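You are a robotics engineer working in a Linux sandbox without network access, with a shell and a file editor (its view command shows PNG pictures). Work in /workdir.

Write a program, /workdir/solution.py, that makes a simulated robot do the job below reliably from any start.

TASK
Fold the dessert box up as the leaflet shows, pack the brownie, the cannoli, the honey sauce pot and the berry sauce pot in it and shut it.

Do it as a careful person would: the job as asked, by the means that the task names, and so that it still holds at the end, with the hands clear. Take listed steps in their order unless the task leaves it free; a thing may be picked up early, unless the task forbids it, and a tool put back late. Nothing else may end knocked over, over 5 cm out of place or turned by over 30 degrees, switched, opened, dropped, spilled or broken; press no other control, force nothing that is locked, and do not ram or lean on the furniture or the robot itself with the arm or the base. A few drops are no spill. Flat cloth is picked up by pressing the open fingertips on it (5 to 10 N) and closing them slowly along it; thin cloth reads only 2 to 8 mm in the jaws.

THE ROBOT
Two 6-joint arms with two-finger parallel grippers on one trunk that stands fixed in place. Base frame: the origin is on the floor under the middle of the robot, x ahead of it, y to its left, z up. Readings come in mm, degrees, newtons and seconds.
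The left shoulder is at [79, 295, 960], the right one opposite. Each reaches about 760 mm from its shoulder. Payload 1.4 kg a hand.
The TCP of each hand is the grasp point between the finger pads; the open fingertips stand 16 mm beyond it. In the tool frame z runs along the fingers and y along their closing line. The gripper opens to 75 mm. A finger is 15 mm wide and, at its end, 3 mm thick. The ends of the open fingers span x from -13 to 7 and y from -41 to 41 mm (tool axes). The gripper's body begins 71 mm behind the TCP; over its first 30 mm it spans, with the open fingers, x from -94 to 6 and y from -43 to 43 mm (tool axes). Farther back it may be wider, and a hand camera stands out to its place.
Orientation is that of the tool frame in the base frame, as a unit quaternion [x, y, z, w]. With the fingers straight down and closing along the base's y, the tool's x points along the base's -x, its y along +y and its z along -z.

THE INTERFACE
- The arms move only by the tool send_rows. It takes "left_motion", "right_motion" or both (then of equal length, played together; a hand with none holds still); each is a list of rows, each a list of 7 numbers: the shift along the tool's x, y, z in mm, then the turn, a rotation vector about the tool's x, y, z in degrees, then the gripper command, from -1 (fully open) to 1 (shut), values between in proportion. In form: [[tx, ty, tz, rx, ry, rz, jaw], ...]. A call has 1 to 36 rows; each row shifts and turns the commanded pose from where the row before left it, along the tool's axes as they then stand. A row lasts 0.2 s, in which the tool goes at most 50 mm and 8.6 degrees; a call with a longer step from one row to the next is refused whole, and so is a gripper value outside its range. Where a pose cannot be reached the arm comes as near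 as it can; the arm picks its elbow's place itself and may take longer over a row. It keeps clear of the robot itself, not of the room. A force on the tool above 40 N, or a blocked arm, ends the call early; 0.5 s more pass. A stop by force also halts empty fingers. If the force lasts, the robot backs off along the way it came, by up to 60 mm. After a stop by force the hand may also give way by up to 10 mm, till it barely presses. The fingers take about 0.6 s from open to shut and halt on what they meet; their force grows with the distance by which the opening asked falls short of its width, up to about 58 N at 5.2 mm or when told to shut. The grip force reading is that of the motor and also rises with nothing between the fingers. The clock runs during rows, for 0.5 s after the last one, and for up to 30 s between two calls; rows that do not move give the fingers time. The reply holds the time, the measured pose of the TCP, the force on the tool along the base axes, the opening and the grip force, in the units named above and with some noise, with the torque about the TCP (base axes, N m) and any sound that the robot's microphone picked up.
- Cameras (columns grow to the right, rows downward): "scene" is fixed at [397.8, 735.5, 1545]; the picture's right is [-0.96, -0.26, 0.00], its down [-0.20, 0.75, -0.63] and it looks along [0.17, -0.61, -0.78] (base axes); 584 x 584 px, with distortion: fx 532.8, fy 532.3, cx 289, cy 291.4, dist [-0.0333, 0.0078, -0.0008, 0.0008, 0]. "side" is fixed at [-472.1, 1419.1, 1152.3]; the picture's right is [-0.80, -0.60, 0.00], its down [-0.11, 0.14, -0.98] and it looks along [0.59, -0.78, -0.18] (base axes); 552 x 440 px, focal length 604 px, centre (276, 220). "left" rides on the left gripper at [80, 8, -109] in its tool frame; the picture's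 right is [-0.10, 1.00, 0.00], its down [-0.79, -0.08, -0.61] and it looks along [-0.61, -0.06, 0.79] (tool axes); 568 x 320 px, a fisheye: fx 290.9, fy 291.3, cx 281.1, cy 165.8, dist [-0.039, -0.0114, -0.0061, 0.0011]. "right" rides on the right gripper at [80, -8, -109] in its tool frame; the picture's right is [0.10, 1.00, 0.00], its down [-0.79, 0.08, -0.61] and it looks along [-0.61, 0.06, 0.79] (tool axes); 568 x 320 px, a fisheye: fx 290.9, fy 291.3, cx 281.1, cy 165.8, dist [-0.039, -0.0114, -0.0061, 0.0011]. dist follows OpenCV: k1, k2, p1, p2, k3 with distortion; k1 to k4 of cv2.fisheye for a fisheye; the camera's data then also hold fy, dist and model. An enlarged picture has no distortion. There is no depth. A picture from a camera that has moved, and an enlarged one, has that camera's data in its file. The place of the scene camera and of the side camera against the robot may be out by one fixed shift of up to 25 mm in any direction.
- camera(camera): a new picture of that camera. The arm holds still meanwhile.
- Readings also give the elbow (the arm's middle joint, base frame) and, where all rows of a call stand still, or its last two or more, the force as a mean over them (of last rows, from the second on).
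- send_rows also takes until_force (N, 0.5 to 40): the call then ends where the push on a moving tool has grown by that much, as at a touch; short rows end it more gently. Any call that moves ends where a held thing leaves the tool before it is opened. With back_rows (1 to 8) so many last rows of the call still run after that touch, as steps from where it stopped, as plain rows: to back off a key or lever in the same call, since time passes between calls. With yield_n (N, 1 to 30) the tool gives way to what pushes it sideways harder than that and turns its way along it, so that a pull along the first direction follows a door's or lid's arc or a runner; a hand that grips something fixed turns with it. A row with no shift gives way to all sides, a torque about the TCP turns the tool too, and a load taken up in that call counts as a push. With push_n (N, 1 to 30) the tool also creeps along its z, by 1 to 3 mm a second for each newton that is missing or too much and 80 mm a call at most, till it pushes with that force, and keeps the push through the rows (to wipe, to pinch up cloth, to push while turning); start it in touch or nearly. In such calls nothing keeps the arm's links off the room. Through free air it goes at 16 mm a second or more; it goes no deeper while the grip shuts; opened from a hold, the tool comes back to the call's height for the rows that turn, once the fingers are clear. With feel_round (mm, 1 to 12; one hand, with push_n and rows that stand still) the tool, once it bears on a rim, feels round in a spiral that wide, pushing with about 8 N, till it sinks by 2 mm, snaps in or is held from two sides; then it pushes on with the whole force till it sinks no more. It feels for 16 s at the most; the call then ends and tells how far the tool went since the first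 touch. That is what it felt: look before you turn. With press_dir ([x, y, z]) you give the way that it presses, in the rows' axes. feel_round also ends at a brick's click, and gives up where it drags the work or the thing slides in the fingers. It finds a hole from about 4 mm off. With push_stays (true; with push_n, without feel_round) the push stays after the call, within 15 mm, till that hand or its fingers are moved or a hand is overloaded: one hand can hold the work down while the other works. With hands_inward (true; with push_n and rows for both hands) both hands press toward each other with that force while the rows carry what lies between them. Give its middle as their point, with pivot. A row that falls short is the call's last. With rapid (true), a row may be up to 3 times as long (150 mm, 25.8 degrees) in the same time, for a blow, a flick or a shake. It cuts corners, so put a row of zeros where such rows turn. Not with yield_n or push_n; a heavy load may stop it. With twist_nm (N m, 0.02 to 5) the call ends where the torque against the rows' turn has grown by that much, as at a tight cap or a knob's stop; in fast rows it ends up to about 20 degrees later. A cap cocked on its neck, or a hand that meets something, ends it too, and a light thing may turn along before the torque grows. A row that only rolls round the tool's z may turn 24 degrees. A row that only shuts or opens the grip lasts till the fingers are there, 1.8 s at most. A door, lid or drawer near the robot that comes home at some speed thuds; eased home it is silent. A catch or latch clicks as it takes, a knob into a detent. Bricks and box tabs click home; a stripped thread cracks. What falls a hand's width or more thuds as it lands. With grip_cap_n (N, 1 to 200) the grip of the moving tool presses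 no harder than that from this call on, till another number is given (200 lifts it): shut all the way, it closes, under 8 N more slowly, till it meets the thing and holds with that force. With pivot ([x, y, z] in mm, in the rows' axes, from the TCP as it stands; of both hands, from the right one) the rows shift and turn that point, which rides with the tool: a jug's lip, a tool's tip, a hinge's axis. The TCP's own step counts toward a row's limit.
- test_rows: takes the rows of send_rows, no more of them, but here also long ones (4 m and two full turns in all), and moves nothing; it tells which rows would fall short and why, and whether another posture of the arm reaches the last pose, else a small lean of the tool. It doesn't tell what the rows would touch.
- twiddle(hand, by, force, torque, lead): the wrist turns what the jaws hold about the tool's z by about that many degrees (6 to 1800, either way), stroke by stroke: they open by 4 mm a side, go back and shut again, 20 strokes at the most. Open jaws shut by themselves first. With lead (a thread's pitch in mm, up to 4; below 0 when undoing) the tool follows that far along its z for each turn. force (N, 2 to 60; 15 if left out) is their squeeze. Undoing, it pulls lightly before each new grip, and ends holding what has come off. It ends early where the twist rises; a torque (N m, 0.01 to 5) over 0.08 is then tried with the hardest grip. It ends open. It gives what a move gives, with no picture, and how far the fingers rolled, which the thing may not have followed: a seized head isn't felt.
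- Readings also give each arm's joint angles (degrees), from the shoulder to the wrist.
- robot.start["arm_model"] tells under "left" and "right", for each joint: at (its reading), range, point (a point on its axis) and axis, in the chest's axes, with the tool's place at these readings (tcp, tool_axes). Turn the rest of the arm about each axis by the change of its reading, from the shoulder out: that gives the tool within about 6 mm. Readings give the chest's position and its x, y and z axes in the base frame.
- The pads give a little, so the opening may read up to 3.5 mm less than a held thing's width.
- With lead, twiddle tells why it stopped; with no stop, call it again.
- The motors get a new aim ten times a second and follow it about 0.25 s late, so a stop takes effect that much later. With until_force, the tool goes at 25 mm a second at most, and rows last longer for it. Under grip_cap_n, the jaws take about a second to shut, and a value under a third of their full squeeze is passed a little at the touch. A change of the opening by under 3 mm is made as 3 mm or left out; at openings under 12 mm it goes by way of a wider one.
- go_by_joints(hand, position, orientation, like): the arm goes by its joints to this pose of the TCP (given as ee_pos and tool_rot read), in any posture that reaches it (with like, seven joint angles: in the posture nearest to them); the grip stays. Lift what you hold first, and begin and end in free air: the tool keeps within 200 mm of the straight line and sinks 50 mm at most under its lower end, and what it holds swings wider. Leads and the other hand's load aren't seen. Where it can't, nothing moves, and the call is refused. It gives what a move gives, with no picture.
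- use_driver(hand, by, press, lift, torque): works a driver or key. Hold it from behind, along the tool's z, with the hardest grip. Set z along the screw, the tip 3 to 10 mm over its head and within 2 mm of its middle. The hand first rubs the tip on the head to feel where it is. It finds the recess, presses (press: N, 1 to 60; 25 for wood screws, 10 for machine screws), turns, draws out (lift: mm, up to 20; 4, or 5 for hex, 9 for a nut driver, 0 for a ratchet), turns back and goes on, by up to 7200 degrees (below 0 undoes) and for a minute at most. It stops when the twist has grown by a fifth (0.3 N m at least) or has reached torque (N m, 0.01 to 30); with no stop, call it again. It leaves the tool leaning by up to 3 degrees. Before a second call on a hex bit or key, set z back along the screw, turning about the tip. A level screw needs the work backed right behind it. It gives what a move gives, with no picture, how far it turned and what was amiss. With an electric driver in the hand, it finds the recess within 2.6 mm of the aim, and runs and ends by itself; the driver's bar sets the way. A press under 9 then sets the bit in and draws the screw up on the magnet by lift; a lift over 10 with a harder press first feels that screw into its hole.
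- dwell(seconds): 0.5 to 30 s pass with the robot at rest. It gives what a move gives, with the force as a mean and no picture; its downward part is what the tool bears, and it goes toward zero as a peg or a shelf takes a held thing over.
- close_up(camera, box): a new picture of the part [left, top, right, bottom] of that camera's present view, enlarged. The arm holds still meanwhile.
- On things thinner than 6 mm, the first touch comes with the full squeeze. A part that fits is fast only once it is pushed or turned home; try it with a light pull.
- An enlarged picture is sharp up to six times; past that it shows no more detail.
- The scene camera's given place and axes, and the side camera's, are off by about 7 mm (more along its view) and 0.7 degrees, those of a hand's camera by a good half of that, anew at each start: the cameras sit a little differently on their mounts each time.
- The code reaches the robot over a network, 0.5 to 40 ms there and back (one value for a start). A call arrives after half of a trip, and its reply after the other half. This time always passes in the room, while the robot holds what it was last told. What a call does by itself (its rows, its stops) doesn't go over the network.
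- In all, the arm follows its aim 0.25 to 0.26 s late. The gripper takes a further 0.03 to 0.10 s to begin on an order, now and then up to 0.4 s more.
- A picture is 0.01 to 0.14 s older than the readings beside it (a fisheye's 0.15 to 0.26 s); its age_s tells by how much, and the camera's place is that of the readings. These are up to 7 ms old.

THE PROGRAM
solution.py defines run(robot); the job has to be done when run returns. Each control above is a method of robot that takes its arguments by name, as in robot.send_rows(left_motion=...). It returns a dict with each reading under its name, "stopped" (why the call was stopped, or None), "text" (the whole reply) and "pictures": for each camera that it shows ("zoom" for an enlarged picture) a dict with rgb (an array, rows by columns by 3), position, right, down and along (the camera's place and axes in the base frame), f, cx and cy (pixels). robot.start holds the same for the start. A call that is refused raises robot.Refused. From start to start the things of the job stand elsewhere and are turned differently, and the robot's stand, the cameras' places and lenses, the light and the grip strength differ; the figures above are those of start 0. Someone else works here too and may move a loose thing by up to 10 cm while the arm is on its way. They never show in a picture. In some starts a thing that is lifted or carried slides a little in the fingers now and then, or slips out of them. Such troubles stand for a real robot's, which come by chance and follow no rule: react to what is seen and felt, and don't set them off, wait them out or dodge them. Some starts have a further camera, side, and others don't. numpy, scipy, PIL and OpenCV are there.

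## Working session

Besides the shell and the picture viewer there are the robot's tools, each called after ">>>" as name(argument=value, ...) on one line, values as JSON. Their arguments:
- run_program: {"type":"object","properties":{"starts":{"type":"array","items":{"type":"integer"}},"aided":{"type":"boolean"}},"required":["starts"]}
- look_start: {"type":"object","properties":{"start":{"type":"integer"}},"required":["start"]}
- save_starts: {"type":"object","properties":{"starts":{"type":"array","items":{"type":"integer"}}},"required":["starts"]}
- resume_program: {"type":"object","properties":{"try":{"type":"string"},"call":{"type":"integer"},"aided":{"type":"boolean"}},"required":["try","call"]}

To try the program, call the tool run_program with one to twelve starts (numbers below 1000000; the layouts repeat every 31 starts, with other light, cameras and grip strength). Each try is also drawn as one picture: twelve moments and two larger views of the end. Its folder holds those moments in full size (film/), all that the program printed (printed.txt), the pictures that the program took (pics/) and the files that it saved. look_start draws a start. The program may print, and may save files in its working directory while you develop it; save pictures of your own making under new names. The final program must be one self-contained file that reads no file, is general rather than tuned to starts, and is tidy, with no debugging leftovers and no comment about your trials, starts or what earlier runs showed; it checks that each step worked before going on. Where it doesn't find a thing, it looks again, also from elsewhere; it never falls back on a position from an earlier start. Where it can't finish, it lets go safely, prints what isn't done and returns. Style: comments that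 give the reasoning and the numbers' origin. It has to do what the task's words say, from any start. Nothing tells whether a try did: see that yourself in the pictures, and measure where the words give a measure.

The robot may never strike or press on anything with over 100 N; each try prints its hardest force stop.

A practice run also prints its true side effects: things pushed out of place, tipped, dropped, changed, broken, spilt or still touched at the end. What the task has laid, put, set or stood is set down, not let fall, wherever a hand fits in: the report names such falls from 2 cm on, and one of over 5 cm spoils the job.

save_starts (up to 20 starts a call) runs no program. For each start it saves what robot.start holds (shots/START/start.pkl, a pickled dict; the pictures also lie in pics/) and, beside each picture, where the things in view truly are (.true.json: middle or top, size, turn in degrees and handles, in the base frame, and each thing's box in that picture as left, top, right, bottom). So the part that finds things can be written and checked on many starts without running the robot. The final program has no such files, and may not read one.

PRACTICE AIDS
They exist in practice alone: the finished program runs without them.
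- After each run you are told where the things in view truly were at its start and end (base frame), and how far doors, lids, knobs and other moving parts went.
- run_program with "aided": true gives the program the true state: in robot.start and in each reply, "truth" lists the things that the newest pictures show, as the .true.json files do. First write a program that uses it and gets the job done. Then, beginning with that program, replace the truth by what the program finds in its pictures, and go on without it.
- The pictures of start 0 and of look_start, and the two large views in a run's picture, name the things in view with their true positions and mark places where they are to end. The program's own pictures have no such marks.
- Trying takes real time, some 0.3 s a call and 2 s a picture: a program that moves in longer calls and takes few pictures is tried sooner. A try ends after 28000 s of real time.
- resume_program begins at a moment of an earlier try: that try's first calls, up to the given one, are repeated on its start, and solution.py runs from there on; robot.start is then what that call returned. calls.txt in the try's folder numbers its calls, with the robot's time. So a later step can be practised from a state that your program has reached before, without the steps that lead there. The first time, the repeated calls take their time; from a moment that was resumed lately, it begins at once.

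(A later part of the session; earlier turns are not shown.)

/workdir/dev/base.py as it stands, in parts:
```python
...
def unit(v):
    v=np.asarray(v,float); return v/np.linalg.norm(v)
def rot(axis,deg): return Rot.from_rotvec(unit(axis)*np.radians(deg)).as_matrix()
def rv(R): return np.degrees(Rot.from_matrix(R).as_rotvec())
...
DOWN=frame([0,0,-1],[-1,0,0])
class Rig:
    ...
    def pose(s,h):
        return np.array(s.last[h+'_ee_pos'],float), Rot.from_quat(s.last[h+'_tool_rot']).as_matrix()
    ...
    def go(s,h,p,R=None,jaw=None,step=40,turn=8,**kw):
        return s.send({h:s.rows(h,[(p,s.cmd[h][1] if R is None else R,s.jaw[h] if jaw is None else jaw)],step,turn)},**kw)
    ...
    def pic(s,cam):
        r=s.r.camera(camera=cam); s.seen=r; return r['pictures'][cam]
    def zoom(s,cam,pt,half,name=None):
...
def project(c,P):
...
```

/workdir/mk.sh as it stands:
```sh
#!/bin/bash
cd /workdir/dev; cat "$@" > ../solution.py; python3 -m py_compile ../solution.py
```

>>> run_program(starts=[6], aided=true)

```text
start 6: the program ran to its end; ended at 27 s after 34 calls; force stops 0; side effects: none; picture: runs/005_start6/film.png
truly, at the start (base frame, mm): dessert box middle [380.0, 289.0, 741.0], turned -110.0 degrees; brownie middle [468.0, -105.0, 762.0], turned -90.0 degrees; dessert box inside top [383.0, 287.0, 743.0], turned -110.0 degrees; cannoli middle [541.0, -85.0, 763.0], turned -78.0 degrees; honey sauce pot middle [389.0, -82.0, 762.0], turned -82.0 degrees; berry sauce pot middle [333.0, -145.0, 762.0], turned -82.0 degrees; dessert box right outer wall middle [332.0, 161.0, 741.0], turned to 0.0 degrees (shut 90.0, open 0.0); dessert box right wall top middle [320.0, 127.0, 741.0], turned to 0.0 degrees (shut 90.0, open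 0.0); dessert box right inner wall middle [308.0, 94.0, 741.0], turned to 0.0 degrees (shut 90.0, open 0.0); dessert box right front ear middle [246.0, 201.0, 741.0], turned to -0.0 degrees (shut 90.0, open 0.0); dessert box right back ear middle [424.0, 135.0, 741.0], turned to 0.0 degrees (shut 90.0, open 0.0); dessert box front wall middle [289.0, 322.0, 741.0], turned to 0.0 degrees (shut 90.0, open 0.0); dessert box back wall middle [470.0, 255.0, 741.0], turned to -0.0 degrees (shut 90.0, open 0.0); dessert box right lid wing middle [520.0, 113.0, 741.0], turned to 0.0 degrees (shut 90.0, open 0.0); dessert box lid middle [559.0, 222.0, 741.0], turned to -0.0 degrees (shut 90.0, open 0.0); dessert board middle [432.0, -101.0, 746.0], turned -82.0 degrees
truly, at the end (base frame, mm): dessert box middle [380.0, 289.0, 741.0], turned -110.0 degrees; brownie middle [468.0, -105.0, 762.0], turned -90.0 degrees; dessert box inside top [383.0, 287.0, 743.0], turned -110.0 degrees; cannoli middle [541.0, -85.0, 763.0], turned -78.0 degrees; honey sauce pot middle [389.0, -82.0, 762.0], turned -82.0 degrees; berry sauce pot middle [333.0, -145.0, 762.0], turned -82.0 degrees; dessert box back wall middle [470.0, 255.0, 741.0], turned to -0.0 degrees (shut 90.0, open 0.0); dessert box right back ear middle [424.0, 135.0, 741.0], turned to 0.0 degrees (shut 90.0, open 0.0); dessert box lid middle [559.0, 222.0, 741.0], turned to -0.0 degrees (shut 90.0, open 0.0); dessert box right lid wing middle [520.0, 113.0, 741.0], turned to 0.0 degrees (shut 90.0, open 0.0); dessert box right outer wall middle [332.0, 161.0, 741.0], turned to 0.0 degrees (shut 90.0, open 0.0); dessert box right wall top middle [320.0, 127.0, 741.0], turned to 0.0 degrees (shut 90.0, open 0.0); dessert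 box right inner wall middle [308.0, 94.0, 741.0], turned to 0.0 degrees (shut 90.0, open 0.0); dessert box left back ear middle [514.0, 376.0, 741.0], turned to 0.0 degrees (shut 90.0, open 0.0); dessert box tuck flap middle [645.0, 190.0, 741.0], turned to -0.0 degrees (shut 90.0, open 0.0); dessert box left lid wing middle [600.0, 331.0, 741.0], turned to 0.0 degrees (shut 90.0, open 0.0)
truly, parts that move: dessert box right outer wall turns from 90 (shut) to 0 (open) degrees: 0 at the start, 0 to 0 on the way, 0 at the end; dessert box right wall top turns from 90 (shut) to 0 (open) degrees: 0 at the start, 0 to 0 on the way, 0 at the end; dessert box right inner wall turns from 90 (shut) to 0 (open) degrees: 0 at the start, 0 to 0 on the way, 0 at the end; dessert box right front ear turns from 90 (shut) to 0 (open) degrees: -0 at the start, -0 to -0 on the way, -0 at the end; dessert box right back ear turns from 90 (shut) to 0 (open) degrees: 0 at the start, 0 to 0 on the way, 0 at the end; dessert box front wall turns from 90 (shut) to 0 (open) degrees: 0 at the start, 0 to 0 on the way, 0 at the end; dessert box back wall turns from 90 (shut) to 0 (open) degrees: -0 at the start, -0 to -0 on the way, -0 at the end; dessert box right lid wing turns from 90 (shut) to 0 (open) degrees: 0 at the start, 0 to 0 on the way, 0 at the end
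999.2] err [-2.7  3.3 -0.8] rot [ 1.  -0.6 -0.9] F [-3.5, -2.0, -3.3] w 75.0 q [-29.0, 7.8, 0.0, 91.8, 79.4, 90.6, -30.0]
[-40, 0, 0] left p [254.3 452.3 997.8] err [ 4.3  2.3 -2.2] rot [0.6 0.3 1. ] F [2.9, 2.1, 3.5] w 75.0 q [-32.3, 2.5, 0.0, 98.0, 79.5, 90.6, -31.3]
[0, -40, 0] left p [252.4 416.  998.9] err [ 2.4  6.  -1.1] rot [ 0.6  0.3 -1.5] F [2.6, 2.2, 2.7] w 75.0 q [-25.6, -2.0, 0.0, 102.3, 79.7, 90.6, -27.0]
[0, 40, 0] left p [245.2 445.9 997.9] err [-4.8 -4.1 -2.1] rot [0.5 0.5 1.6] F [-2.8, -2.8, -3.3] w 75.0 q [-32.3, 0.3, 0.0, 100.3, 79.6, 90.6, -30.7]
[0, 0, 5] left p [ 248.6  449.2 1002.5] err [-1.4 -0.8 -2.5] rot [ 1.  -0.3  0.6] F [-3.6, -2.8, -4.7] w 75.0 q [-32.4, 0.3, 0.0, 99.1, 79.7, 90.6, -31.7]
[0, 0, 5] left p [ 249.5  450.  1007.5] err [-0.5  0.  -2.5] rot [ 1.1 -0.6  0.6] F [-2.9, -2.6, -3.2] w 75.0 q [-32.4, 0.5, 0.0, 97.7, 80.7, 90.6, -31.8]
[0, 0, 5] left p [ 250.5  450.5 1013.3] err [ 0.5  0.5 -1.7] rot [ 1.3 -0.8  0.5] F [-3.0, -4.4, -4.3] w 75.0 q [-32.4, 0.6, 0.0, 96.2, 81.9, 90.6, -31.9]
[0, 0, -5] left p [ 250.5  450.6 1013.1] err [0.5 0.6 3.1] rot [ 1.1 -0.7  0.5] F [0.2, -2.2, 0.0] w 75.0 q [-32.4, 0.7, 0.0, 96.3, 81.8, 90.6, -31.9]
[0, 0, -5] left p [ 250.1  450.4 1012. ] err [0.1 0.4 7. ] rot [ 1.  -0.6  0.5] F [0.7, 0.1, 2.6] w 75.0 q [-32.4, 0.7, 0.0, 96.5, 81.7, 90.6, -31.9]
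[0, 0, -5] left p [ 247.   448.4 1006.9] err [-3.  -1.6  6.9] rot [0.6 0.2 0.5] F [1.5, -1.8, 2.1] w 75.0 q [-32.4, 0.7, 0.0, 97.9, 81.3, 90.6, -31.9]
[0, 0, -5] left p [ 246.6  448.4 1001.3] err [-3.4 -1.6  6.3] rot [0.5 0.5 0.5] F [1.0, -0.5, 2.8] w 75.0 q [-32.4, 0.7, 0.0, 99.1, 80.3, 90.6, -31.9]
[0, 0, -5] left p [246.6 448.1 996. ] err [-3.4 -1.9  6. ] rot [0.3 0.5 0.5] F [1.5, -0.2, 3.7] w 75.0 q [-32.4, 0.7, 0.0, 100.4, 79.1, 90.6, -31.9]
 left p [390.2 204.4 903.2] err [-9.8  4.4  3.2] rot [ 0.3  0.8 -1.4] F [-6.1, 2.3, -1.0] w 75.0 q [14.5, 27.8, 0.0, 87.6, 65.5, 90.2, 13.1]
 left p [448.2 199.4 993.9] err [-1.8 -0.6 -6.1] rot [-0.7  2.1  0.3] F [6.3, -1.3, 3.3] w 75.0 q [17.9, 0.5, 0.0, 108.4, 29.4, 101.7, 14.1]
 left p [449.1 200.  992.8] err [-0.9  0.  -7.2] rot [-0.7  2.4  0.5] F [5.3, -2.4, 2.0] w 75.0 q [27.4, -0.5, 0.0, 115.9, 25.3, 108.0, -68.3]
 left p [448.5 201.  991.8] err [-1.5  1.  -8.2] rot [-0.2  2.2  0.1] F [3.8, -0.8, 0.0] w 0.0 q [27.4, -0.7, 0.0, 116.6, 24.7, 108.1, -68.9]
 left p [449.7 201.8 997.4] err [-0.3  1.8 -2.6] rot [ 1.2 -0.5 -0.2] F [-2.6, 0.9, -1.3] w 0.0 q [18.5, -0.8, 0.0, 110.4, 26.6, 103.8, 12.2]
```

View /workdir/runs/005_start6/grip.png

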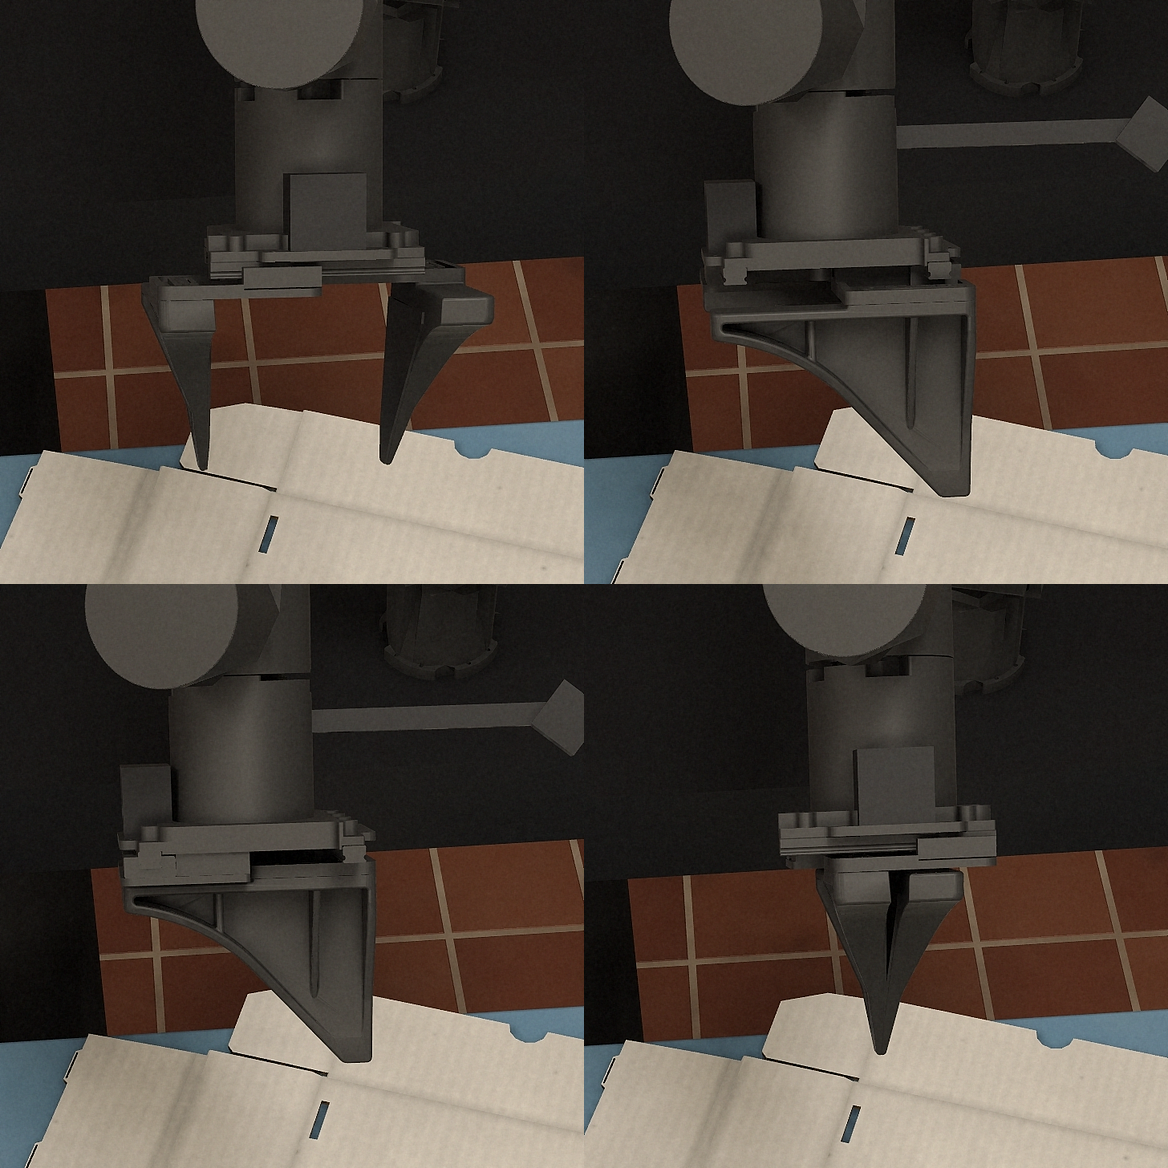

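```bash
cd /workdir; head -14 runs/005_start6/printed.txt | cut -c1-420; cat > dev/rect.py <<'EOF'
import sys; sys.path.insert(0,'/workdir/dev')
from base import *
log=pickle.load(open('/workdir/runs/005_start6/log.pkl','rb'))
c=np.array([380,289,742.8]); B=rot([0,0,1],-20)
S=2.5
xs=np.arange(330,-150,-1/S); ys=np.arange(260,-260,-1/S)
X,Y=np.meshgrid(xs,ys,indexing='ij')
P=c+np.stack([X,Y,0*X],-1)@B.T
out=np.zeros(X.shape+(3,),np.uint8)
for z in log[:4]:
    u=project(z,P).astype(np.float32); H,W=z['rgb'].shape[:2]
    m=(u[...,0]>1)&(u[...,0]<W-2)&(u[...,1]>1)&(u[...,1]<H-2)
    im=cv2.remap(z['rgb'],u[...,0],u[...,1],cv2.INTER_CUBIC); out[m]=im[m]
cv2.imwrite('/workdir/pics/rect.png',out[:,:,::-1])
EOF
python3 dev/rect.py
```

```text
 left p [249.2 449.7 996.6] err [-0.8 -0.3 -3.4] rot [ 1.1 -0.8  2.2] F [-3.3, -3.5, -3.9] w 75.0 q [-32.6, 0.2, 0.0, 100.6, 78.0, 90.6, -30.4]
time_s: 2.1
left_ee_pos: [249.2, 449.7, 996.6]
left_tool_rot: [-0.019, 1.0, 0.01, 0.007]
left_force: [-3.3, -3.5, -3.9]
left_wrist_torque: [0.07, -0.06, 0.08]
left_grip_width: 75.0
left_grasp_force: 0
['dessert box', 'brownie', 'dessert box inside', 'cannoli', 'honey sauce pot', 'berry sauce pot', 'dessert box left front ear', 'dessert box front wall', 'dessert box left outer wall', 'dessert box left wall top', 'dessert box left inner wall', 'dessert box right front ear', 'dessert box left back ear', 'dessert box back wall', 'dessert box right outer wall', 'dessert board']
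['dessert box', 'brownie', 'dessert box inside', 'cannoli', 'honey sauce pot', 'berry sauce pot', 'dessert box left front ear', 'dessert box front wall', 'dessert box left outer wall', 'dessert box left wall top', 'dessert box left inner wall', 'dessert box right front ear', 'dessert box left back ear', 'dessert box back wall', 'dessert box right outer wall', 'dessert board']
['dessert box', 'brownie', 'dessert box inside', 'cannoli', 'honey sauce pot', 'berry sauce pot', 'dessert box left front ear', 'dessert box front wall', 'dessert box left outer wall', 'dessert box left wall top', 'dessert box left inner wall', 'dessert box right front ear', 'dessert box left back ear', 'dessert box back wall', 'dessert box right outer wall', 'dessert board']
['dessert box', 'brownie', 'dessert box inside', 'cannoli', 'honey sauce pot', 'berry sauce pot', 'dessert box left front ear', 'dessert box front wall', 'dessert box left outer wall', 'dessert box left wall top', 'dessert box left inner wall', 'dessert box right front ear', 'dessert box left back ear', 'dessert box back wall', 'dessert box right outer wall', 'dessert board']
[0, 0, -40] left p [241.  446.  966.5] err [-9.  -4.   6.5] rot [-0.2  1.4  0.7] F [0.7, -0.3, 2.4] w 75.0 q [-32.7, 0.5, 0.0, 107.4, 73.4, 90.6, -32.0]
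[0, 0, -40] left p [240.9 445.7 925.6] err [-9.1 -4.3  5.6] rot [-0.3  1.7  0.7] F [-0.5, 0.2, 2.3] w 75.0 q [-32.6, 2.1, 0.0, 115.3, 64.2, 90.6, -32.0]
```

View /workdir/pics/rect.png

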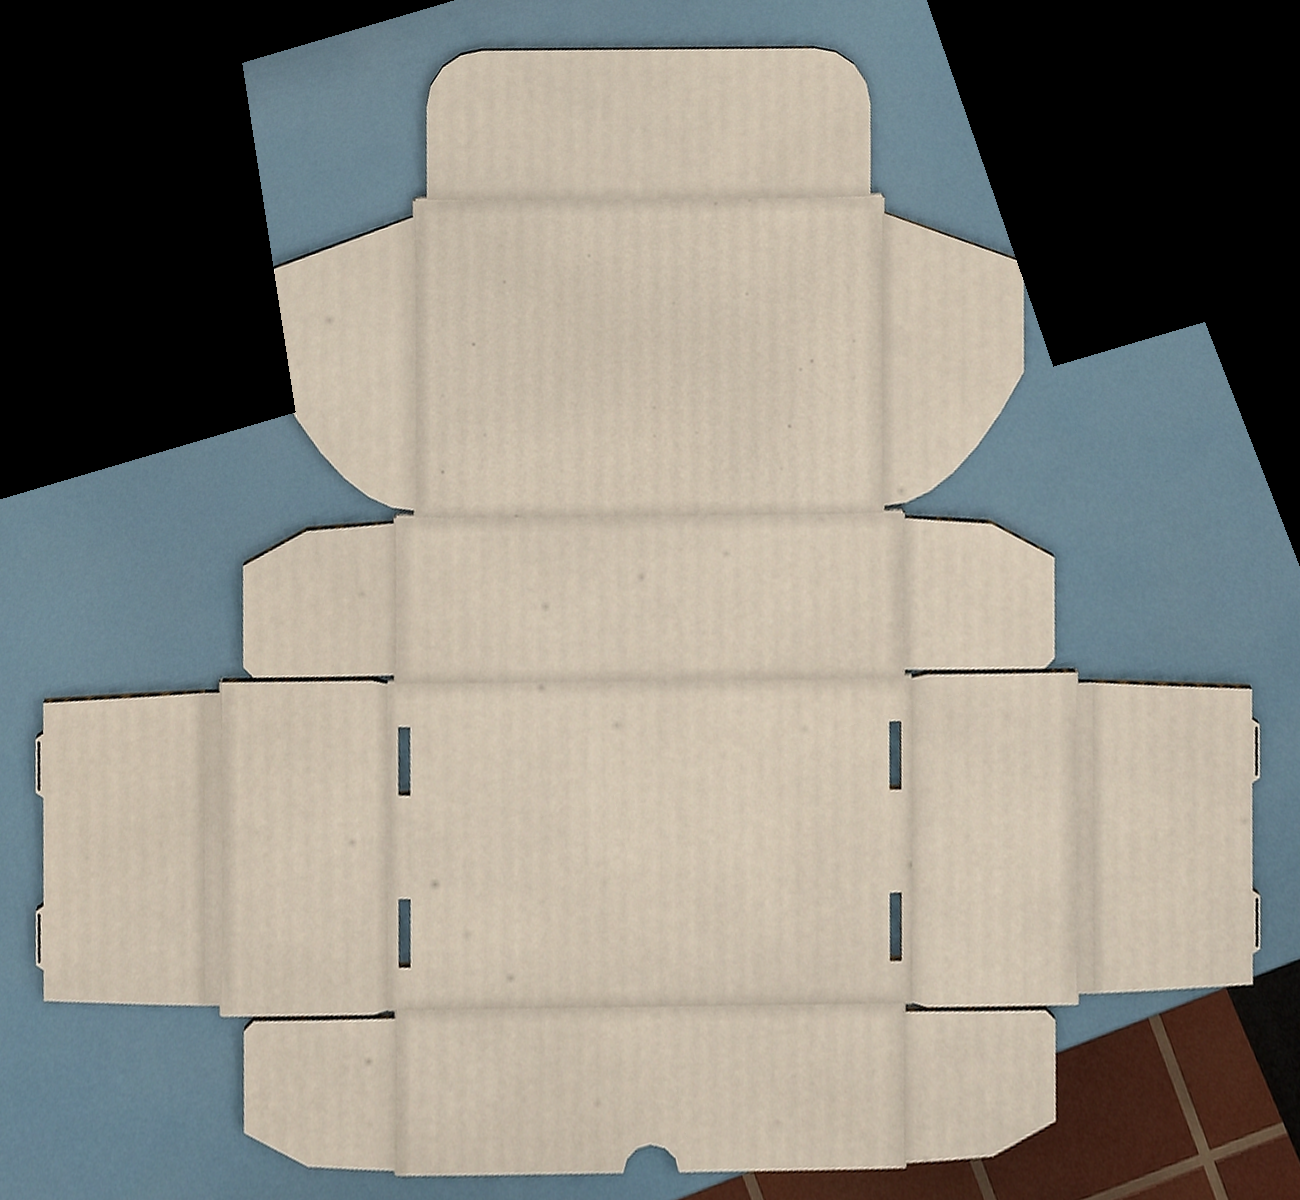

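```bash
cd /workdir; cat >> dev/base.py <<'EOF'
SH={'front wall':'F','back wall':'B','right front ear':'rfe','left front ear':'lfe','right back ear':'rbe','left back ear':'lbe','right outer wall':'rO','left outer wall':'lO','right wall top':'rT','left wall top':'lT','right inner wall':'rI','left inner wall':'lI','lid':'lid','tuck flap':'tuck','right lid wing':'rw','left lid wing':'lw'}
def truth(r):
    o=[]
    for t in r.get('truth',[]):
        if t['name']=='dessert box': o.insert(0,'box%s y%d t%s'%([int(v) for v in t['centre']],t['yaw']+90,t['tilt']))
        elif 'now' in t: o.append('%s=%d'%(SH.get(t['name'][12:],t['name']),t['now']))
    return o[0]+' '+' '.join(sorted(o[1:])) if o else ''
def boxframe(r):
    b=[t for t in r['truth'] if t['name']=='dessert box'][0]
    return np.array([b['centre'][0],b['centre'][1],740.]), rot([0,0,1],b['yaw']+90)
def montage(ims,name,cols=3,size=440):
    ims=[cv2.resize(i,(size,int(size*i.shape[0]/i.shape[1])),interpolation=cv2.INTER_AREA) for i in ims]
    H=max(i.shape[0] for i in ims); ims=[np.pad(i,((0,H-i.shape[0]),(0,0),(0,0))) for i in ims]
    for k,i in enumerate(ims): cv2.putText(i,str(k),(4,20),0,0.7,(255,255,0),2)
    while len(ims)%cols: ims.append(np.zeros_like(ims[0]))
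    cv2.imwrite(name+'.png',np.vstack([np.hstack(ims[i:i+cols]) for i in range(0,len(ims),cols)])[:,:,::-1])
EOF
cat > dev/e2.py <<'EOF'
def run(robot):
    g=Rig(robot); c,B=boxframe(robot.start); ims=[]
    def tip(h,p,R,jaw=None,fy=0,**kw):
        R=B@R; g.go(h,c+B@np.array(p,float)-R@[0,fy,16],R,jaw,**kw)
        q,Q=g.pose(h); print(h[0],p,'->',B.T@(q+Q@[0,fy,16]-c),'F',B.T@g.last[h+'_force'],truth(g.last))
    def shot(p,half=130,cam='scene'): ims.append(g.zoom(cam,c+B@np.array(p,float),half)['rgb'])
    RH=rot([1,0,0],25)@DOWN
    RL=rot([1,0,0],-30)@DOWN
    tip('left',[0,270,120],RL,0.2,15)
    tip('right',[0,-40,200],RH,1); tip('right',[0,-20,20],RH); tip('right',[0,-20,-15],RH,step=10)
    tip('left',[0,270,20],RL,0.2,15); 
    for z in (5,0,-5,-10): tip('left',[0,262,z],RL,0.2,15,step=10)
    shot([0,240,10],60); shot([0,240,10],60,'side')
    for y in (250,240,230,225): tip('left',[0,y,-8],RL,0.2,15,step=5)
    shot([0,240,10],60)
    for z in (0,5,10,20): tip('left',[0,225,z],RL,0.2,15,step=5)
    shot([0,240,10],60); shot([0,240,10],60,'side')
    for a in (20,40,60,80):
        r=120; tip('left',[0,round(103+r*np.cos(np.radians(a))),round(r*np.sin(np.radians(a)))],RL,0.2,15,step=10)
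    shot([0,140,60],200)
    montage(ims,'m')
EOF
./mk.sh base.py e2.py
```

```text
(no output)
```

>>> run_program(starts=[19], aided=true)

```text
start 19: the program ran to its end; ended at 27 s after 27 calls; force stops 0; side effects: dessert box is still touched; picture: runs/006_start19/film.png
truly, at the start (base frame, mm): dessert box middle [414.0, 41.0, 741.0], turned -97.0 degrees; brownie middle [485.0, -306.0, 762.0], turned -39.0 degrees; dessert box inside top [418.0, 41.0, 743.0], turned -97.0 degrees; cannoli middle [516.0, -237.0, 763.0], turned -27.0 degrees; honey sauce pot middle [416.0, -352.0, 762.0], turned -31.0 degrees; berry sauce pot middle [429.0, -436.0, 762.0], turned -31.0 degrees; dessert box front wall middle [319.0, 53.0, 741.0], turned to 0.0 degrees (shut 90.0, open 0.0); dessert box right front ear middle [304.0, -75.0, 741.0], turned to -0.0 degrees (shut 90.0, open 0.0); dessert box left front ear middle [335.0, 181.0, 741.0], turned to -0.0 degrees (shut 90.0, open 0.0); dessert box right outer wall middle [398.0, -94.0, 741.0], turned to 0.0 degrees (shut 90.0, open 0.0); dessert box right wall top middle [394.0, -129.0, 741.0], turned to 0.0 degrees (shut 90.0, open 0.0); dessert box left outer wall middle [431.0, 176.0, 741.0], turned to 0.0 degrees (shut 90.0, open 0.0); dessert box right inner wall middle [389.0, -164.0, 741.0], turned to 0.0 degrees (shut 90.0, open 0.0); dessert box back wall middle [510.0, 30.0, 741.0], turned to -0.0 degrees (shut 90.0, open 0.0); dessert box left wall top middle [435.0, 212.0, 741.0], turned to 0.0 degrees (shut 90.0, open 0.0); dessert box right back ear middle [493.0, -98.0, 741.0], turned to 0.0 degrees (shut 90.0, open 0.0)
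truly, at the end (base frame, mm): dessert box middle [415.0, 43.0, 741.0], turned -97.0 degrees; brownie middle [485.0, -306.0, 762.0], turned -39.0 degrees; dessert box inside top [419.0, 43.0, 743.0], turned -97.0 degrees; cannoli middle [516.0, -237.0, 763.0], turned -27.0 degrees; honey sauce pot middle [416.0, -352.0, 762.0], turned -31.0 degrees; berry sauce pot middle [429.0, -436.0, 762.0], turned -31.0 degrees; dessert box back wall middle [511.0, 31.0, 741.0], turned to 0.0 degrees (shut 90.0, open 0.0); dessert box front wall middle [319.0, 55.0, 742.0], turned to 0.0 degrees (shut 90.0, open 0.0); dessert box right outer wall middle [398.0, -92.0, 742.0], turned to 0.0 degrees (shut 90.0, open 0.0); dessert box left outer wall middle [431.0, 178.0, 742.0], turned to 0.0 degrees (shut 90.0, open 0.0); dessert box left wall top middle [436.0, 214.0, 742.0], turned to -0.1 degrees (shut 90.0, open 0.0); dessert box right back ear middle [494.0, -96.0, 742.0], turned to 0.0 degrees (shut 90.0, open 0.0); dessert box left inner wall middle [440.0, 249.0, 742.0], turned to 0.0 degrees (shut 90.0, open 0.0); dessert box right front ear middle [305.0, -73.0, 742.0], turned to 0.0 degrees (shut 90.0, open 0.0); dessert box right wall top middle [394.0, -128.0, 742.0], turned to -0.0 degrees (shut 90.0, open 0.0); dessert box left front ear middle [336.0, 182.0, 742.0], turned to -0.0 degrees (shut 90.0, open 0.0)
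truly, parts that move: dessert box front wall turns from 90 (shut) to 0 (open) degrees: 0 at the start, 0 to 0 on the way, 0 at the end; dessert box right front ear turns from 90 (shut) to 0 (open) degrees: -0 at the start, -0 to -0 on the way, 0 at the end; dessert box left front ear turns from 90 (shut) to 0 (open) degrees: -0 at the start, -0 to -0 on the way, -0 at the end; dessert box right outer wall turns from 90 (shut) to 0 (open) degrees: 0 at the start, 0 to 0 on the way, 0 at the end; dessert box right wall top turns from 90 (shut) to 0 (open) degrees: 0 at the start, 0 to 0 on the way, -0 at the end; dessert box left outer wall turns from 90 (shut) to 0 (open) degrees: 0 at the start, 0 to 4.4 on the way, 0 at the end; dessert box right inner wall turns from 90 (shut) to 0 (open) degrees: 0 at the start, 0 to 0 on the way, 0 at the end; dessert box back wall turns from 90 (shut) to 0 (open) degrees: -0 at the start, -0 to -0 on the way, 0 at the end
0] -> [ -0.3 -25.9  29.9] F [0.6 0.2 2. ] box[414, 41, 741] y-7 t0 B=0 F=0 lI=0 lO=0 lT=0 rI=0 rO=0 rT=0 rbe=0 rfe=0
r [0, -20, -15] -> [  7.3 -18.7   5. ] F [-0.7 -1.9  6.1] box[415, 42, 741] y-7 t0 B=0 F=0 lI=0 lO=0 lT=0 lbe=0 rO=0 rT=0 rbe=0 rfe=0
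l [0, 270, 20] -> [ -4.2 272.7  34.5] F [ 0.2 -0.5  1.7] box[415, 42, 741] y-7 t0 B=0 F=0 lI=0 lO=0 lT=0 lfe=0 rO=0 rT=0 rbe=0 rfe=0
l [0, 262, 5] -> [  2.3 269.4  18.1] F [1.3 0.1 2.4] box[415, 42, 741] y-7 t0 B=0 F=0 lI=0 lO=0 lT=0 lbe=0 rO=0 rT=0 rbe=0 rfe=0
l [0, 262, 0] -> [  2.3 269.3  13.5] F [-0.8  0.4  2.1] box[415, 42, 741] y-7 t0 B=0 F=0 lI=0 lO=0 lT=0 lbe=0 rO=0 rT=0 rbe=0 rfe=0
l [0, 262, -5] -> [  2.7 269.6   8.6] F [-0.8  0.9  3. ] box[415, 42, 741] y-7 t0 B=0 F=0 lI=0 lO=0 lT=0 lbe=0 rO=0 rT=0 rbe=0 rfe=0
l [0, 262, -10] -> [  2.7 269.4   3.1] F [0.1 0.7 1.6] box[415, 42, 741] y-7 t0 B=0 F=0 lI=0 lO=0 lT=0 lbe=0 rO=0 rT=0 rbe=0 rfe=0
l [0, 250, -8] -> [  3.3 266.1   1.2] F [6.2 7.3 5.4] box[415, 43, 741] y-7 t0 B=0 F=0 lI=0 lO=0 lT=0 lbe=0 rO=0 rT=0 rbe=0 rfe=0
l [0, 240, -8] -> [  3.5 265.    1.1] F [6.  9.9 5.6] box[415, 43, 741] y-7 t0 B=0 F=0 lI=0 lO=0 lT=0 lbe=0 rO=0 rT=0 rbe=0 rfe=0
l [0, 230, -8] -> [  3.6 263.8   1.1] F [ 4.7 10.8  7.4] box[415, 43, 741] y-7 t0 B=0 F=0 lI=0 lO=0 lT=0 lbe=0 rO=0 rT=0 rbe=0 rfe=0
l [0, 225, -8] -> [  4.  263.4   0.8] F [ 5.7 10.6  8.3] box[415, 43, 741] y-7 t0 B=0 F=0 lI=0 lO=0 lT=0 lbe=0 rO=0 rT=0 rbe=0 rfe=0
l [0, 225, 0] -> [  2.8 239.5   2. ] F [3.2 3.6 2.2] box[415, 43, 741] y-7 t0 B=0 F=0 lI=0 lO=0 lT=0 lbe=0 lfe=0 rO=0 rbe=0 rfe=0
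l [0, 225, 5] -> [  2.6 239.4   2.5] F [5.  4.1 1.9] box[415, 43, 741] y-7 t0 B=0 F=0 lI=0 lO=0 lT=0 lbe=0 lfe=0 rO=0 rbe=0 rfe=0
l [0, 225, 10] -> [  2.7 239.5   2.9] F [ 4.1  3.  -0.5] box[415, 43, 741] y-7 t0 B=0 F=0 lI=0 lO=0 lT=0 lbe=0 lfe=0 rO=0 rbe=0 rfe=0
l [0, 225, 20] -> [  2.4 239.6   3.9] F [ 5.   4.2 -3. ] box[415, 43, 741] y-7 t0 B=0 F=0 lI=0 lO=0 lT=0 lbe=0 lfe=0 rO=0 rbe=0 rfe=0
l [0, 216, 41] -> [  2.7 236.7  22.6] F [ 3.   5.8 -2.4] box[415, 43, 741] y-7 t0 B=0 F=0 lI=3 lO=4 lT=3 lbe=0 lfe=0 rO=0 rbe=0 rfe=0
l [0, 195, 77] -> [  1.1 201.9  60.2] F [ 4.7  1.5 -2.6] box[415, 43, 741] y-7 t0 B=0 F=0 lI=0 lO=0 lT=0 lbe=0 lfe=0 rO=0 rbe=0 rfe=0
l [0, 163, 104] -> [  1.5 170.1  87.7] F [ 5.   1.4 -2. ] box[415, 43, 741] y-7 t0 B=0 F=0 lI=0 lO=0 lT=0 lbe=0 lfe=0 rO=0 rbe=0 rfe=0
l [0, 124, 118] -> [ -1.6 130.6 102.2] F [ 5.2  1.3 -1.6] box[415, 43, 741] y-7 t0 B=0 F=0 lI=0 lO=0 lT=0 lfe=0 rO=0 rT=0 rbe=0 rfe=0
```

View /workdir/runs/006_start19/m.png

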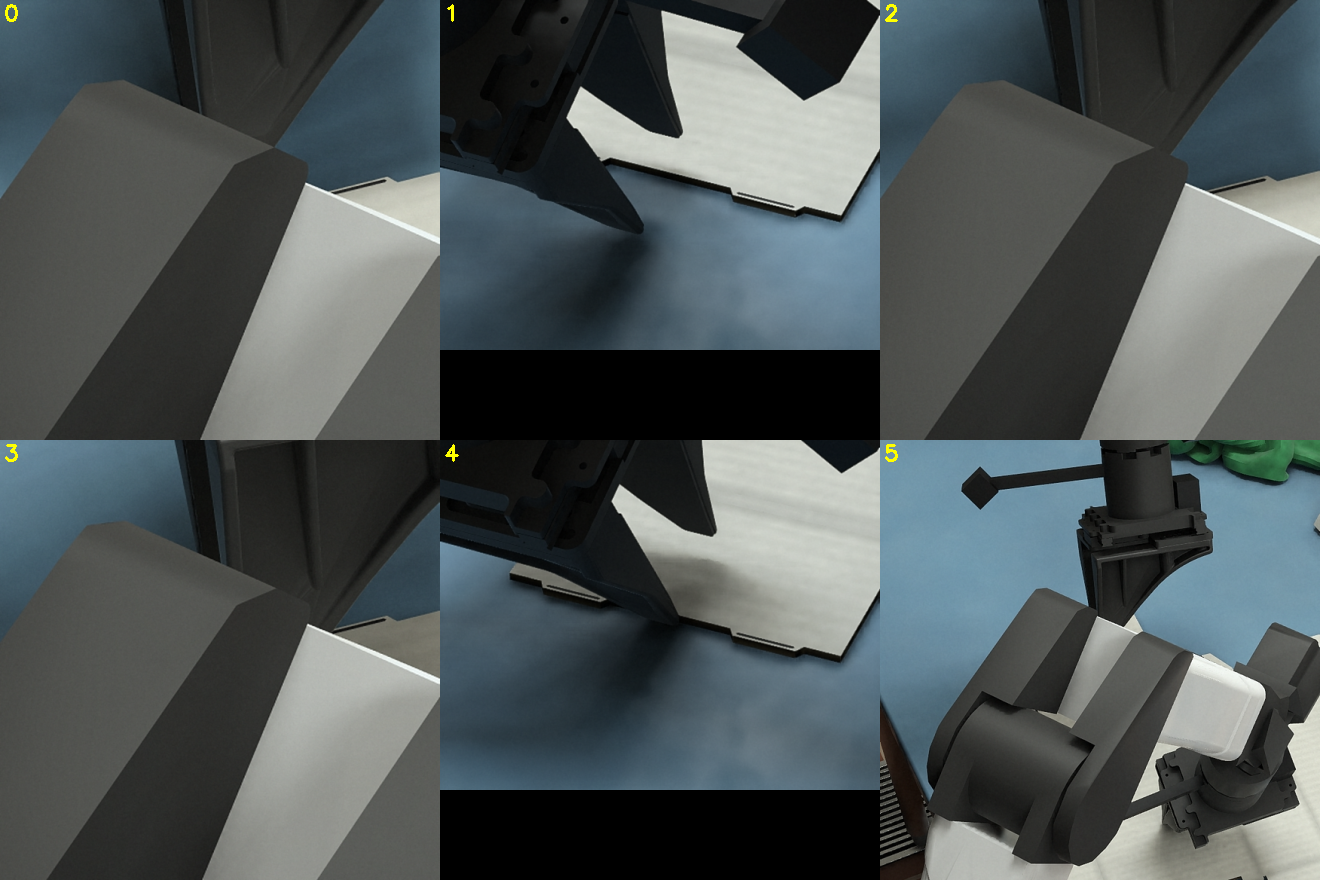

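```bash
cd /workdir; cat > dev/kin.py <<'EOF'
JI=[0,1,3,4,5,6]
def expm(w):
    t=np.linalg.norm(w)
    if t<1e-12: return np.eye(3)
    x,y,z=w/t; K=np.array([[0,-z,y],[z,0,-x],[-y,x,0]])
    return np.eye(3)+np.sin(t)*K+(1-np.cos(t))*(K@K)
class Kin:
    def __init__(s,start,h):
        m=start['arm_model'][h]; C=np.array(start['chest axes']).T; c=np.array(start['chest position'])
        C=np.eye(3); c=np.array([0,0,960.])
        s.at=np.array(m['at'])[JI]; s.lim=np.array(m['range'])[JI]
        s.pt=np.array(m['point'])[JI]@C.T+c; s.ax=np.array([unit(a) for a in np.array(m['axis'])[JI]])@C.T
        s.p0=C@m['tcp']+c; u,_,v=np.linalg.svd(C@np.array(m['tool_axes']).T); s.R0=u@v
    def fk(s,q,full=False):
        R=np.eye(3); t=np.zeros(3); P=np.zeros((6,3)); A=np.zeros((6,3))
        for i in range(6):
            P[i]=R@s.pt[i]+t; A[i]=R@s.ax[i]
            R=R@expm(s.ax[i]*np.radians(q[i]-s.at[i])); t=P[i]-R@s.pt[i]
        p=R@s.p0+t
        return (p,R@s.R0,P,A) if full else (p,R@s.R0)
    def ik(s,p,R,q,n=30,clip=True):
        q=np.array(q,float)
        for _ in range(n):
            p0,R0,P,A=s.fk(q,True)
            e=np.r_[p-p0,200*np.radians(rv(R@R0.T))]
            if np.abs(e).max()<0.01: break
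            J=np.vstack([np.cross(A,p0-P).T,200*A.T])
            d=np.degrees(np.linalg.solve(J.T@J+25*np.eye(6),J.T@e))
            q=q+d*min(1,20/np.abs(d).max())
            if clip: q=np.clip(q,s.lim[:,0],s.lim[:,1])
        return q,np.linalg.norm(e)
EOF
cat > dev/e3.py <<'EOF'
def run(robot):
    g=Rig(robot); c,B=boxframe(robot.start); rng=np.random.default_rng(1); log=[]
    for h,sg in (('left',1),('right',-1)):
        K=Kin(robot.start,h); o='right' if h=='left' else 'left'
        g.go(o,[230,-sg*480,1000],DOWN)
        q=np.array(g.last[h+'_joint angles'])[JI]; n=0
        while n<22:
            p=c+B@[rng.uniform(-100,120),rng.uniform(-180,180),rng.uniform(60,170)]
            R=Rot.from_rotvec(np.r_[rng.uniform(-.6,.6),rng.uniform(-.7,.4),0]).as_matrix()@rot([0,0,1],rng.uniform(-90,90))@DOWN
            q1,e=K.ik(p,R,q)
            if e>1 or (q1<K.lim[:,0]+8).any() or (q1>K.lim[:,1]-8).any() or q1[2]<25: continue
            n+=1; q=q1
            g.go(h,p,R); log.append(dict(h=h,cmd=g.cmd[h],r={k:v for k,v in g.last.items() if k not in('truth',)}))
            g.go(h,p,R); log.append(dict(h=h,cmd=g.cmd[h],r={k:v for k,v in g.last.items() if k not in('truth',)},pic=g.pic(h)))
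            for k in range(2):
                q2=q1+rng.uniform(-3,3,6); g.go(h,*K.fk(q2),step=10,turn=2); log.append(dict(h=h,cmd=g.cmd[h],r={k:v for k,v in g.last.items() if k not in('truth',)}))
    pickle.dump((robot.start,log),open('log.pkl','wb'))
EOF
./mk.sh base.py kin.py e3.py
```

```text
(no output)
```

>>> run_program(starts=[19,25], aided=true)

```text
start 19: the program ran to its end; ended at 237 s after 222 calls; force stops 1, the hardest at 40 N; side effects: dessert box front is still touched; picture: runs/007_start19/film.png
truly, at the start (base frame, mm): dessert box middle [414.0, 41.0, 741.0], turned -97.0 degrees; brownie middle [485.0, -306.0, 762.0], turned -39.0 degrees; dessert box inside top [418.0, 41.0, 743.0], turned -97.0 degrees; cannoli middle [516.0, -237.0, 763.0], turned -27.0 degrees; honey sauce pot middle [416.0, -352.0, 762.0], turned -31.0 degrees; berry sauce pot middle [429.0, -436.0, 762.0], turned -31.0 degrees; dessert box front wall middle [319.0, 53.0, 741.0], turned to 0.0 degrees (shut 90.0, open 0.0); dessert box right front ear middle [304.0, -75.0, 741.0], turned to -0.0 degrees (shut 90.0, open 0.0); dessert box left front ear middle [335.0, 181.0, 741.0], turned to -0.0 degrees (shut 90.0, open 0.0); dessert box right outer wall middle [398.0, -94.0, 741.0], turned to 0.0 degrees (shut 90.0, open 0.0); dessert box right wall top middle [394.0, -129.0, 741.0], turned to 0.0 degrees (shut 90.0, open 0.0); dessert box left outer wall middle [431.0, 176.0, 741.0], turned to 0.0 degrees (shut 90.0, open 0.0); dessert box right inner wall middle [389.0, -164.0, 741.0], turned to 0.0 degrees (shut 90.0, open 0.0); dessert box back wall middle [510.0, 30.0, 741.0], turned to -0.0 degrees (shut 90.0, open 0.0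); dessert box left wall top middle [435.0, 212.0, 741.0], turned to 0.0 degrees (shut 90.0, open 0.0); dessert box right back ear middle [493.0, -98.0, 741.0], turned to 0.0 degrees (shut 90.0, open 0.0)
truly, at the end (base frame, mm): dessert box middle [352.0, 48.0, 742.0], turned -107.0 degrees; brownie middle [485.0, -306.0, 762.0], turned -39.0 degrees; dessert box inside top [356.0, 47.0, 743.0], turned -107.0 degrees; cannoli middle [516.0, -237.0, 763.0], turned -27.0 degrees; honey sauce pot middle [416.0, -352.0, 762.0], turned -31.0 degrees; berry sauce pot middle [429.0, -436.0, 762.0], turned -31.0 degrees; dessert box right front ear middle [224.0, -47.0, 742.0], turned to 0.3 degrees (shut 90.0, open 0.0); dessert box right outer wall middle [313.0, -82.0, 742.0], turned to 0.0 degrees (shut 90.0, open 0.0); dessert box front wall middle [260.0, 76.0, 742.0], turned to -0.0 degrees (shut 90.0, open 0.0); dessert box right wall top middle [302.0, -116.0, 742.0], turned to -0.0 degrees (shut 90.0, open 0.0); dessert box right inner wall middle [292.0, -150.0, 742.0], turned to 0.0 degrees (shut 90.0, open 0.0); dessert box right back ear middle [406.0, -102.0, 742.0], turned to 0.0 degrees (shut 90.0, open 0.0); dessert box back wall middle [444.0, 21.0, 742.0], turned to -0.0 degrees (shut 90.0, open 0.0); dessert box left front ear middle [298.0, 199.0, 742.0], turned to 0.0 degrees (shut 90.0, open 0.0); dessert box left outer wall middle [391.0, 179.0, 742.0], turned to -0.0 degrees (shut 90.0, open 0.0); dessert box right lid wing middle [503.0, -118.0, 742.0], turned to 0.0 degrees (shut 90.0, open 0.0)
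truly, parts that move: dessert box front wall turns from 90 (shut) to 0 (open) degrees: 0 at the start, 0 to 0 on the way, -0 at the end; dessert box right front ear turns from 90 (shut) to 0 (open) degrees: -0 at the start, -0 to 0.3 on the way, 0.3 at the end; dessert box left front ear turns from 90 (shut) to 0 (open) degrees: -0 at the start, -0 to -0 on the way, 0 at the end; dessert box right outer wall turns from 90 (shut) to 0 (open) degrees: 0 at the start, 0 to 0 on the way, 0 at the end; dessert box right wall top turns from 90 (shut) to 0 (open) degrees: 0 at the start, 0 to 0 on the way, -0 at the end; dessert box left outer wall turns from 90 (shut) to 0 (open) degrees: 0 at the start, 0 to 0 on the way, -0 at the end; dessert box right inner wall turns from 90 (shut) to 0 (open) degrees: 0 at the start, 0 to 0 on the way, 0 at the end; dessert box back wall turns from 90 (shut) to 0 (open) degrees: -0 at the start, -0 to -0 on the way, -0 at the end
STOP stopped in row 6 (right hand): the force on the tool passed its limit at 40 N (the readings are from after the stop); the commanded pose is now the measured one

start 25: the program ran to its end; ended at 256 s after 222 calls; force stops 0; side effects: none; picture: runs/007_start25/film.png
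truly, at the start (base frame, mm): dessert box middle [365.0, 120.0, 741.0], turned -97.0 degrees; brownie middle [402.0, -265.0, 762.0], turned 85.0 degrees; dessert box inside top [369.0, 119.0, 743.0], turned -97.0 degrees; cannoli middle [328.0, -278.0, 763.0], turned 97.0 degrees; honey sauce pot middle [479.0, -297.0, 762.0], turned 93.0 degrees; berry sauce pot middle [541.0, -239.0, 762.0], turned 93.0 degrees; dessert board middle [438.0, -273.0, 746.0], turned 93.0 degrees; dessert box right front ear middle [255.0, 3.0, 741.0], turned to -0.0 degrees (shut 90.0, open 0.0); dessert box front wall middle [269.0, 131.0, 741.0], turned to 0.0 degrees (shut 90.0, open 0.0); dessert box right outer wall middle [349.0, -15.0, 741.0], turned to 0.0 degrees (shut 90.0, open 0.0); dessert box right wall top middle [345.0, -51.0, 741.0], turned to 0.0 degrees (shut 90.0, open 0.0); dessert box right inner wall middle [341.0, -86.0, 741.0], turned to 0.0 degrees (shut 90.0, open 0.0); dessert box right back ear middle [445.0, -19.0, 741.0], turned to 0.0 degrees (shut 90.0, open 0.0); dessert box left front ear middle [285.0, 258.0, 741.0], turned to -0.0 degrees (shut 90.0, open 0.0); dessert box back wall middle [461.0, 109.0, 741.0], turned to -0.0 degrees (shut 90.0, open 0.0); dessert box left outer wall middle [380.0, 255.0, 741.0], turned to 0.0 degrees (shut 90.0, open 0.0)
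truly, at the end (base frame, mm): dessert box middle [365.0, 120.0, 741.0], turned -97.0 degrees; brownie middle [402.0, -265.0, 762.0], turned 85.0 degrees; dessert box inside top [369.0, 119.0, 743.0], turned -97.0 degrees; cannoli middle [328.0, -278.0, 763.0], turned 97.0 degrees; honey sauce pot middle [479.0, -297.0, 762.0], turned 93.0 degrees; berry sauce pot middle [541.0, -239.0, 762.0], turned 93.0 degrees; dessert box front wall middle [269.0, 131.0, 741.0], turned to 0.0 degrees (shut 90.0, open 0.0); dessert box right front ear middle [255.0, 3.0, 741.0], turned to -0.0 degrees (shut 90.0, open 0.0); dessert box right outer wall middle [349.0, -15.0, 741.0], turned to 0.0 degrees (shut 90.0, open 0.0); dessert box left front ear middle [285.0, 258.0, 741.0], turned to -0.0 degrees (shut 90.0, open 0.0); dessert box right wall top middle [345.0, -51.0, 741.0], turned to 0.0 degrees (shut 90.0, open 0.0); dessert box back wall middle [461.0, 109.0, 741.0], turned to -0.0 degrees (shut 90.0, open 0.0); dessert box left outer wall middle [380.0, 255.0, 741.0], turned to 0.0 degrees (shut 90.0, open 0.0); dessert box right inner wall middle [341.0, -86.0, 741.0], turned to 0.0 degrees (shut 90.0, open 0.0); dessert box right back ear middle [445.0, -19.0, 741.0], turned to 0.0 degrees (shut 90.0, open 0.0); dessert box left wall top middle [384.0, 291.0, 741.0], turned to 0.0 degrees (shut 90.0, open 0.0)
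truly, parts that move: dessert box right front ear turns from 90 (shut) to 0 (open) degrees: -0 at the start, -0 to -0 on the way, -0 at the end; dessert box front wall turns from 90 (shut) to 0 (open) degrees: 0 at the start, 0 to 0 on the way, 0 at the end; dessert box right outer wall turns from 90 (shut) to 0 (open) degrees: 0 at the start, 0 to 0 on the way, 0 at the end; dessert box right wall top turns from 90 (shut) to 0 (open) degrees: 0 at the start, 0 to 0 on the way, 0 at the end; dessert box right inner wall turns from 90 (shut) to 0 (open) degrees: 0 at the start, 0 to 0 on the way, 0 at the end; dessert box right back ear turns from 90 (shut) to 0 (open) degrees: 0 at the start, 0 to 0 on the way, 0 at the end; dessert box left front ear turns from 90 (shut) to 0 (open) degrees: -0 at the start, -0 to -0 on the way, -0 at the end; dessert box back wall turns from 90 (shut) to 0 (open) degrees: -0 at the start, -0 to -0 on the way, -0 at the end
```

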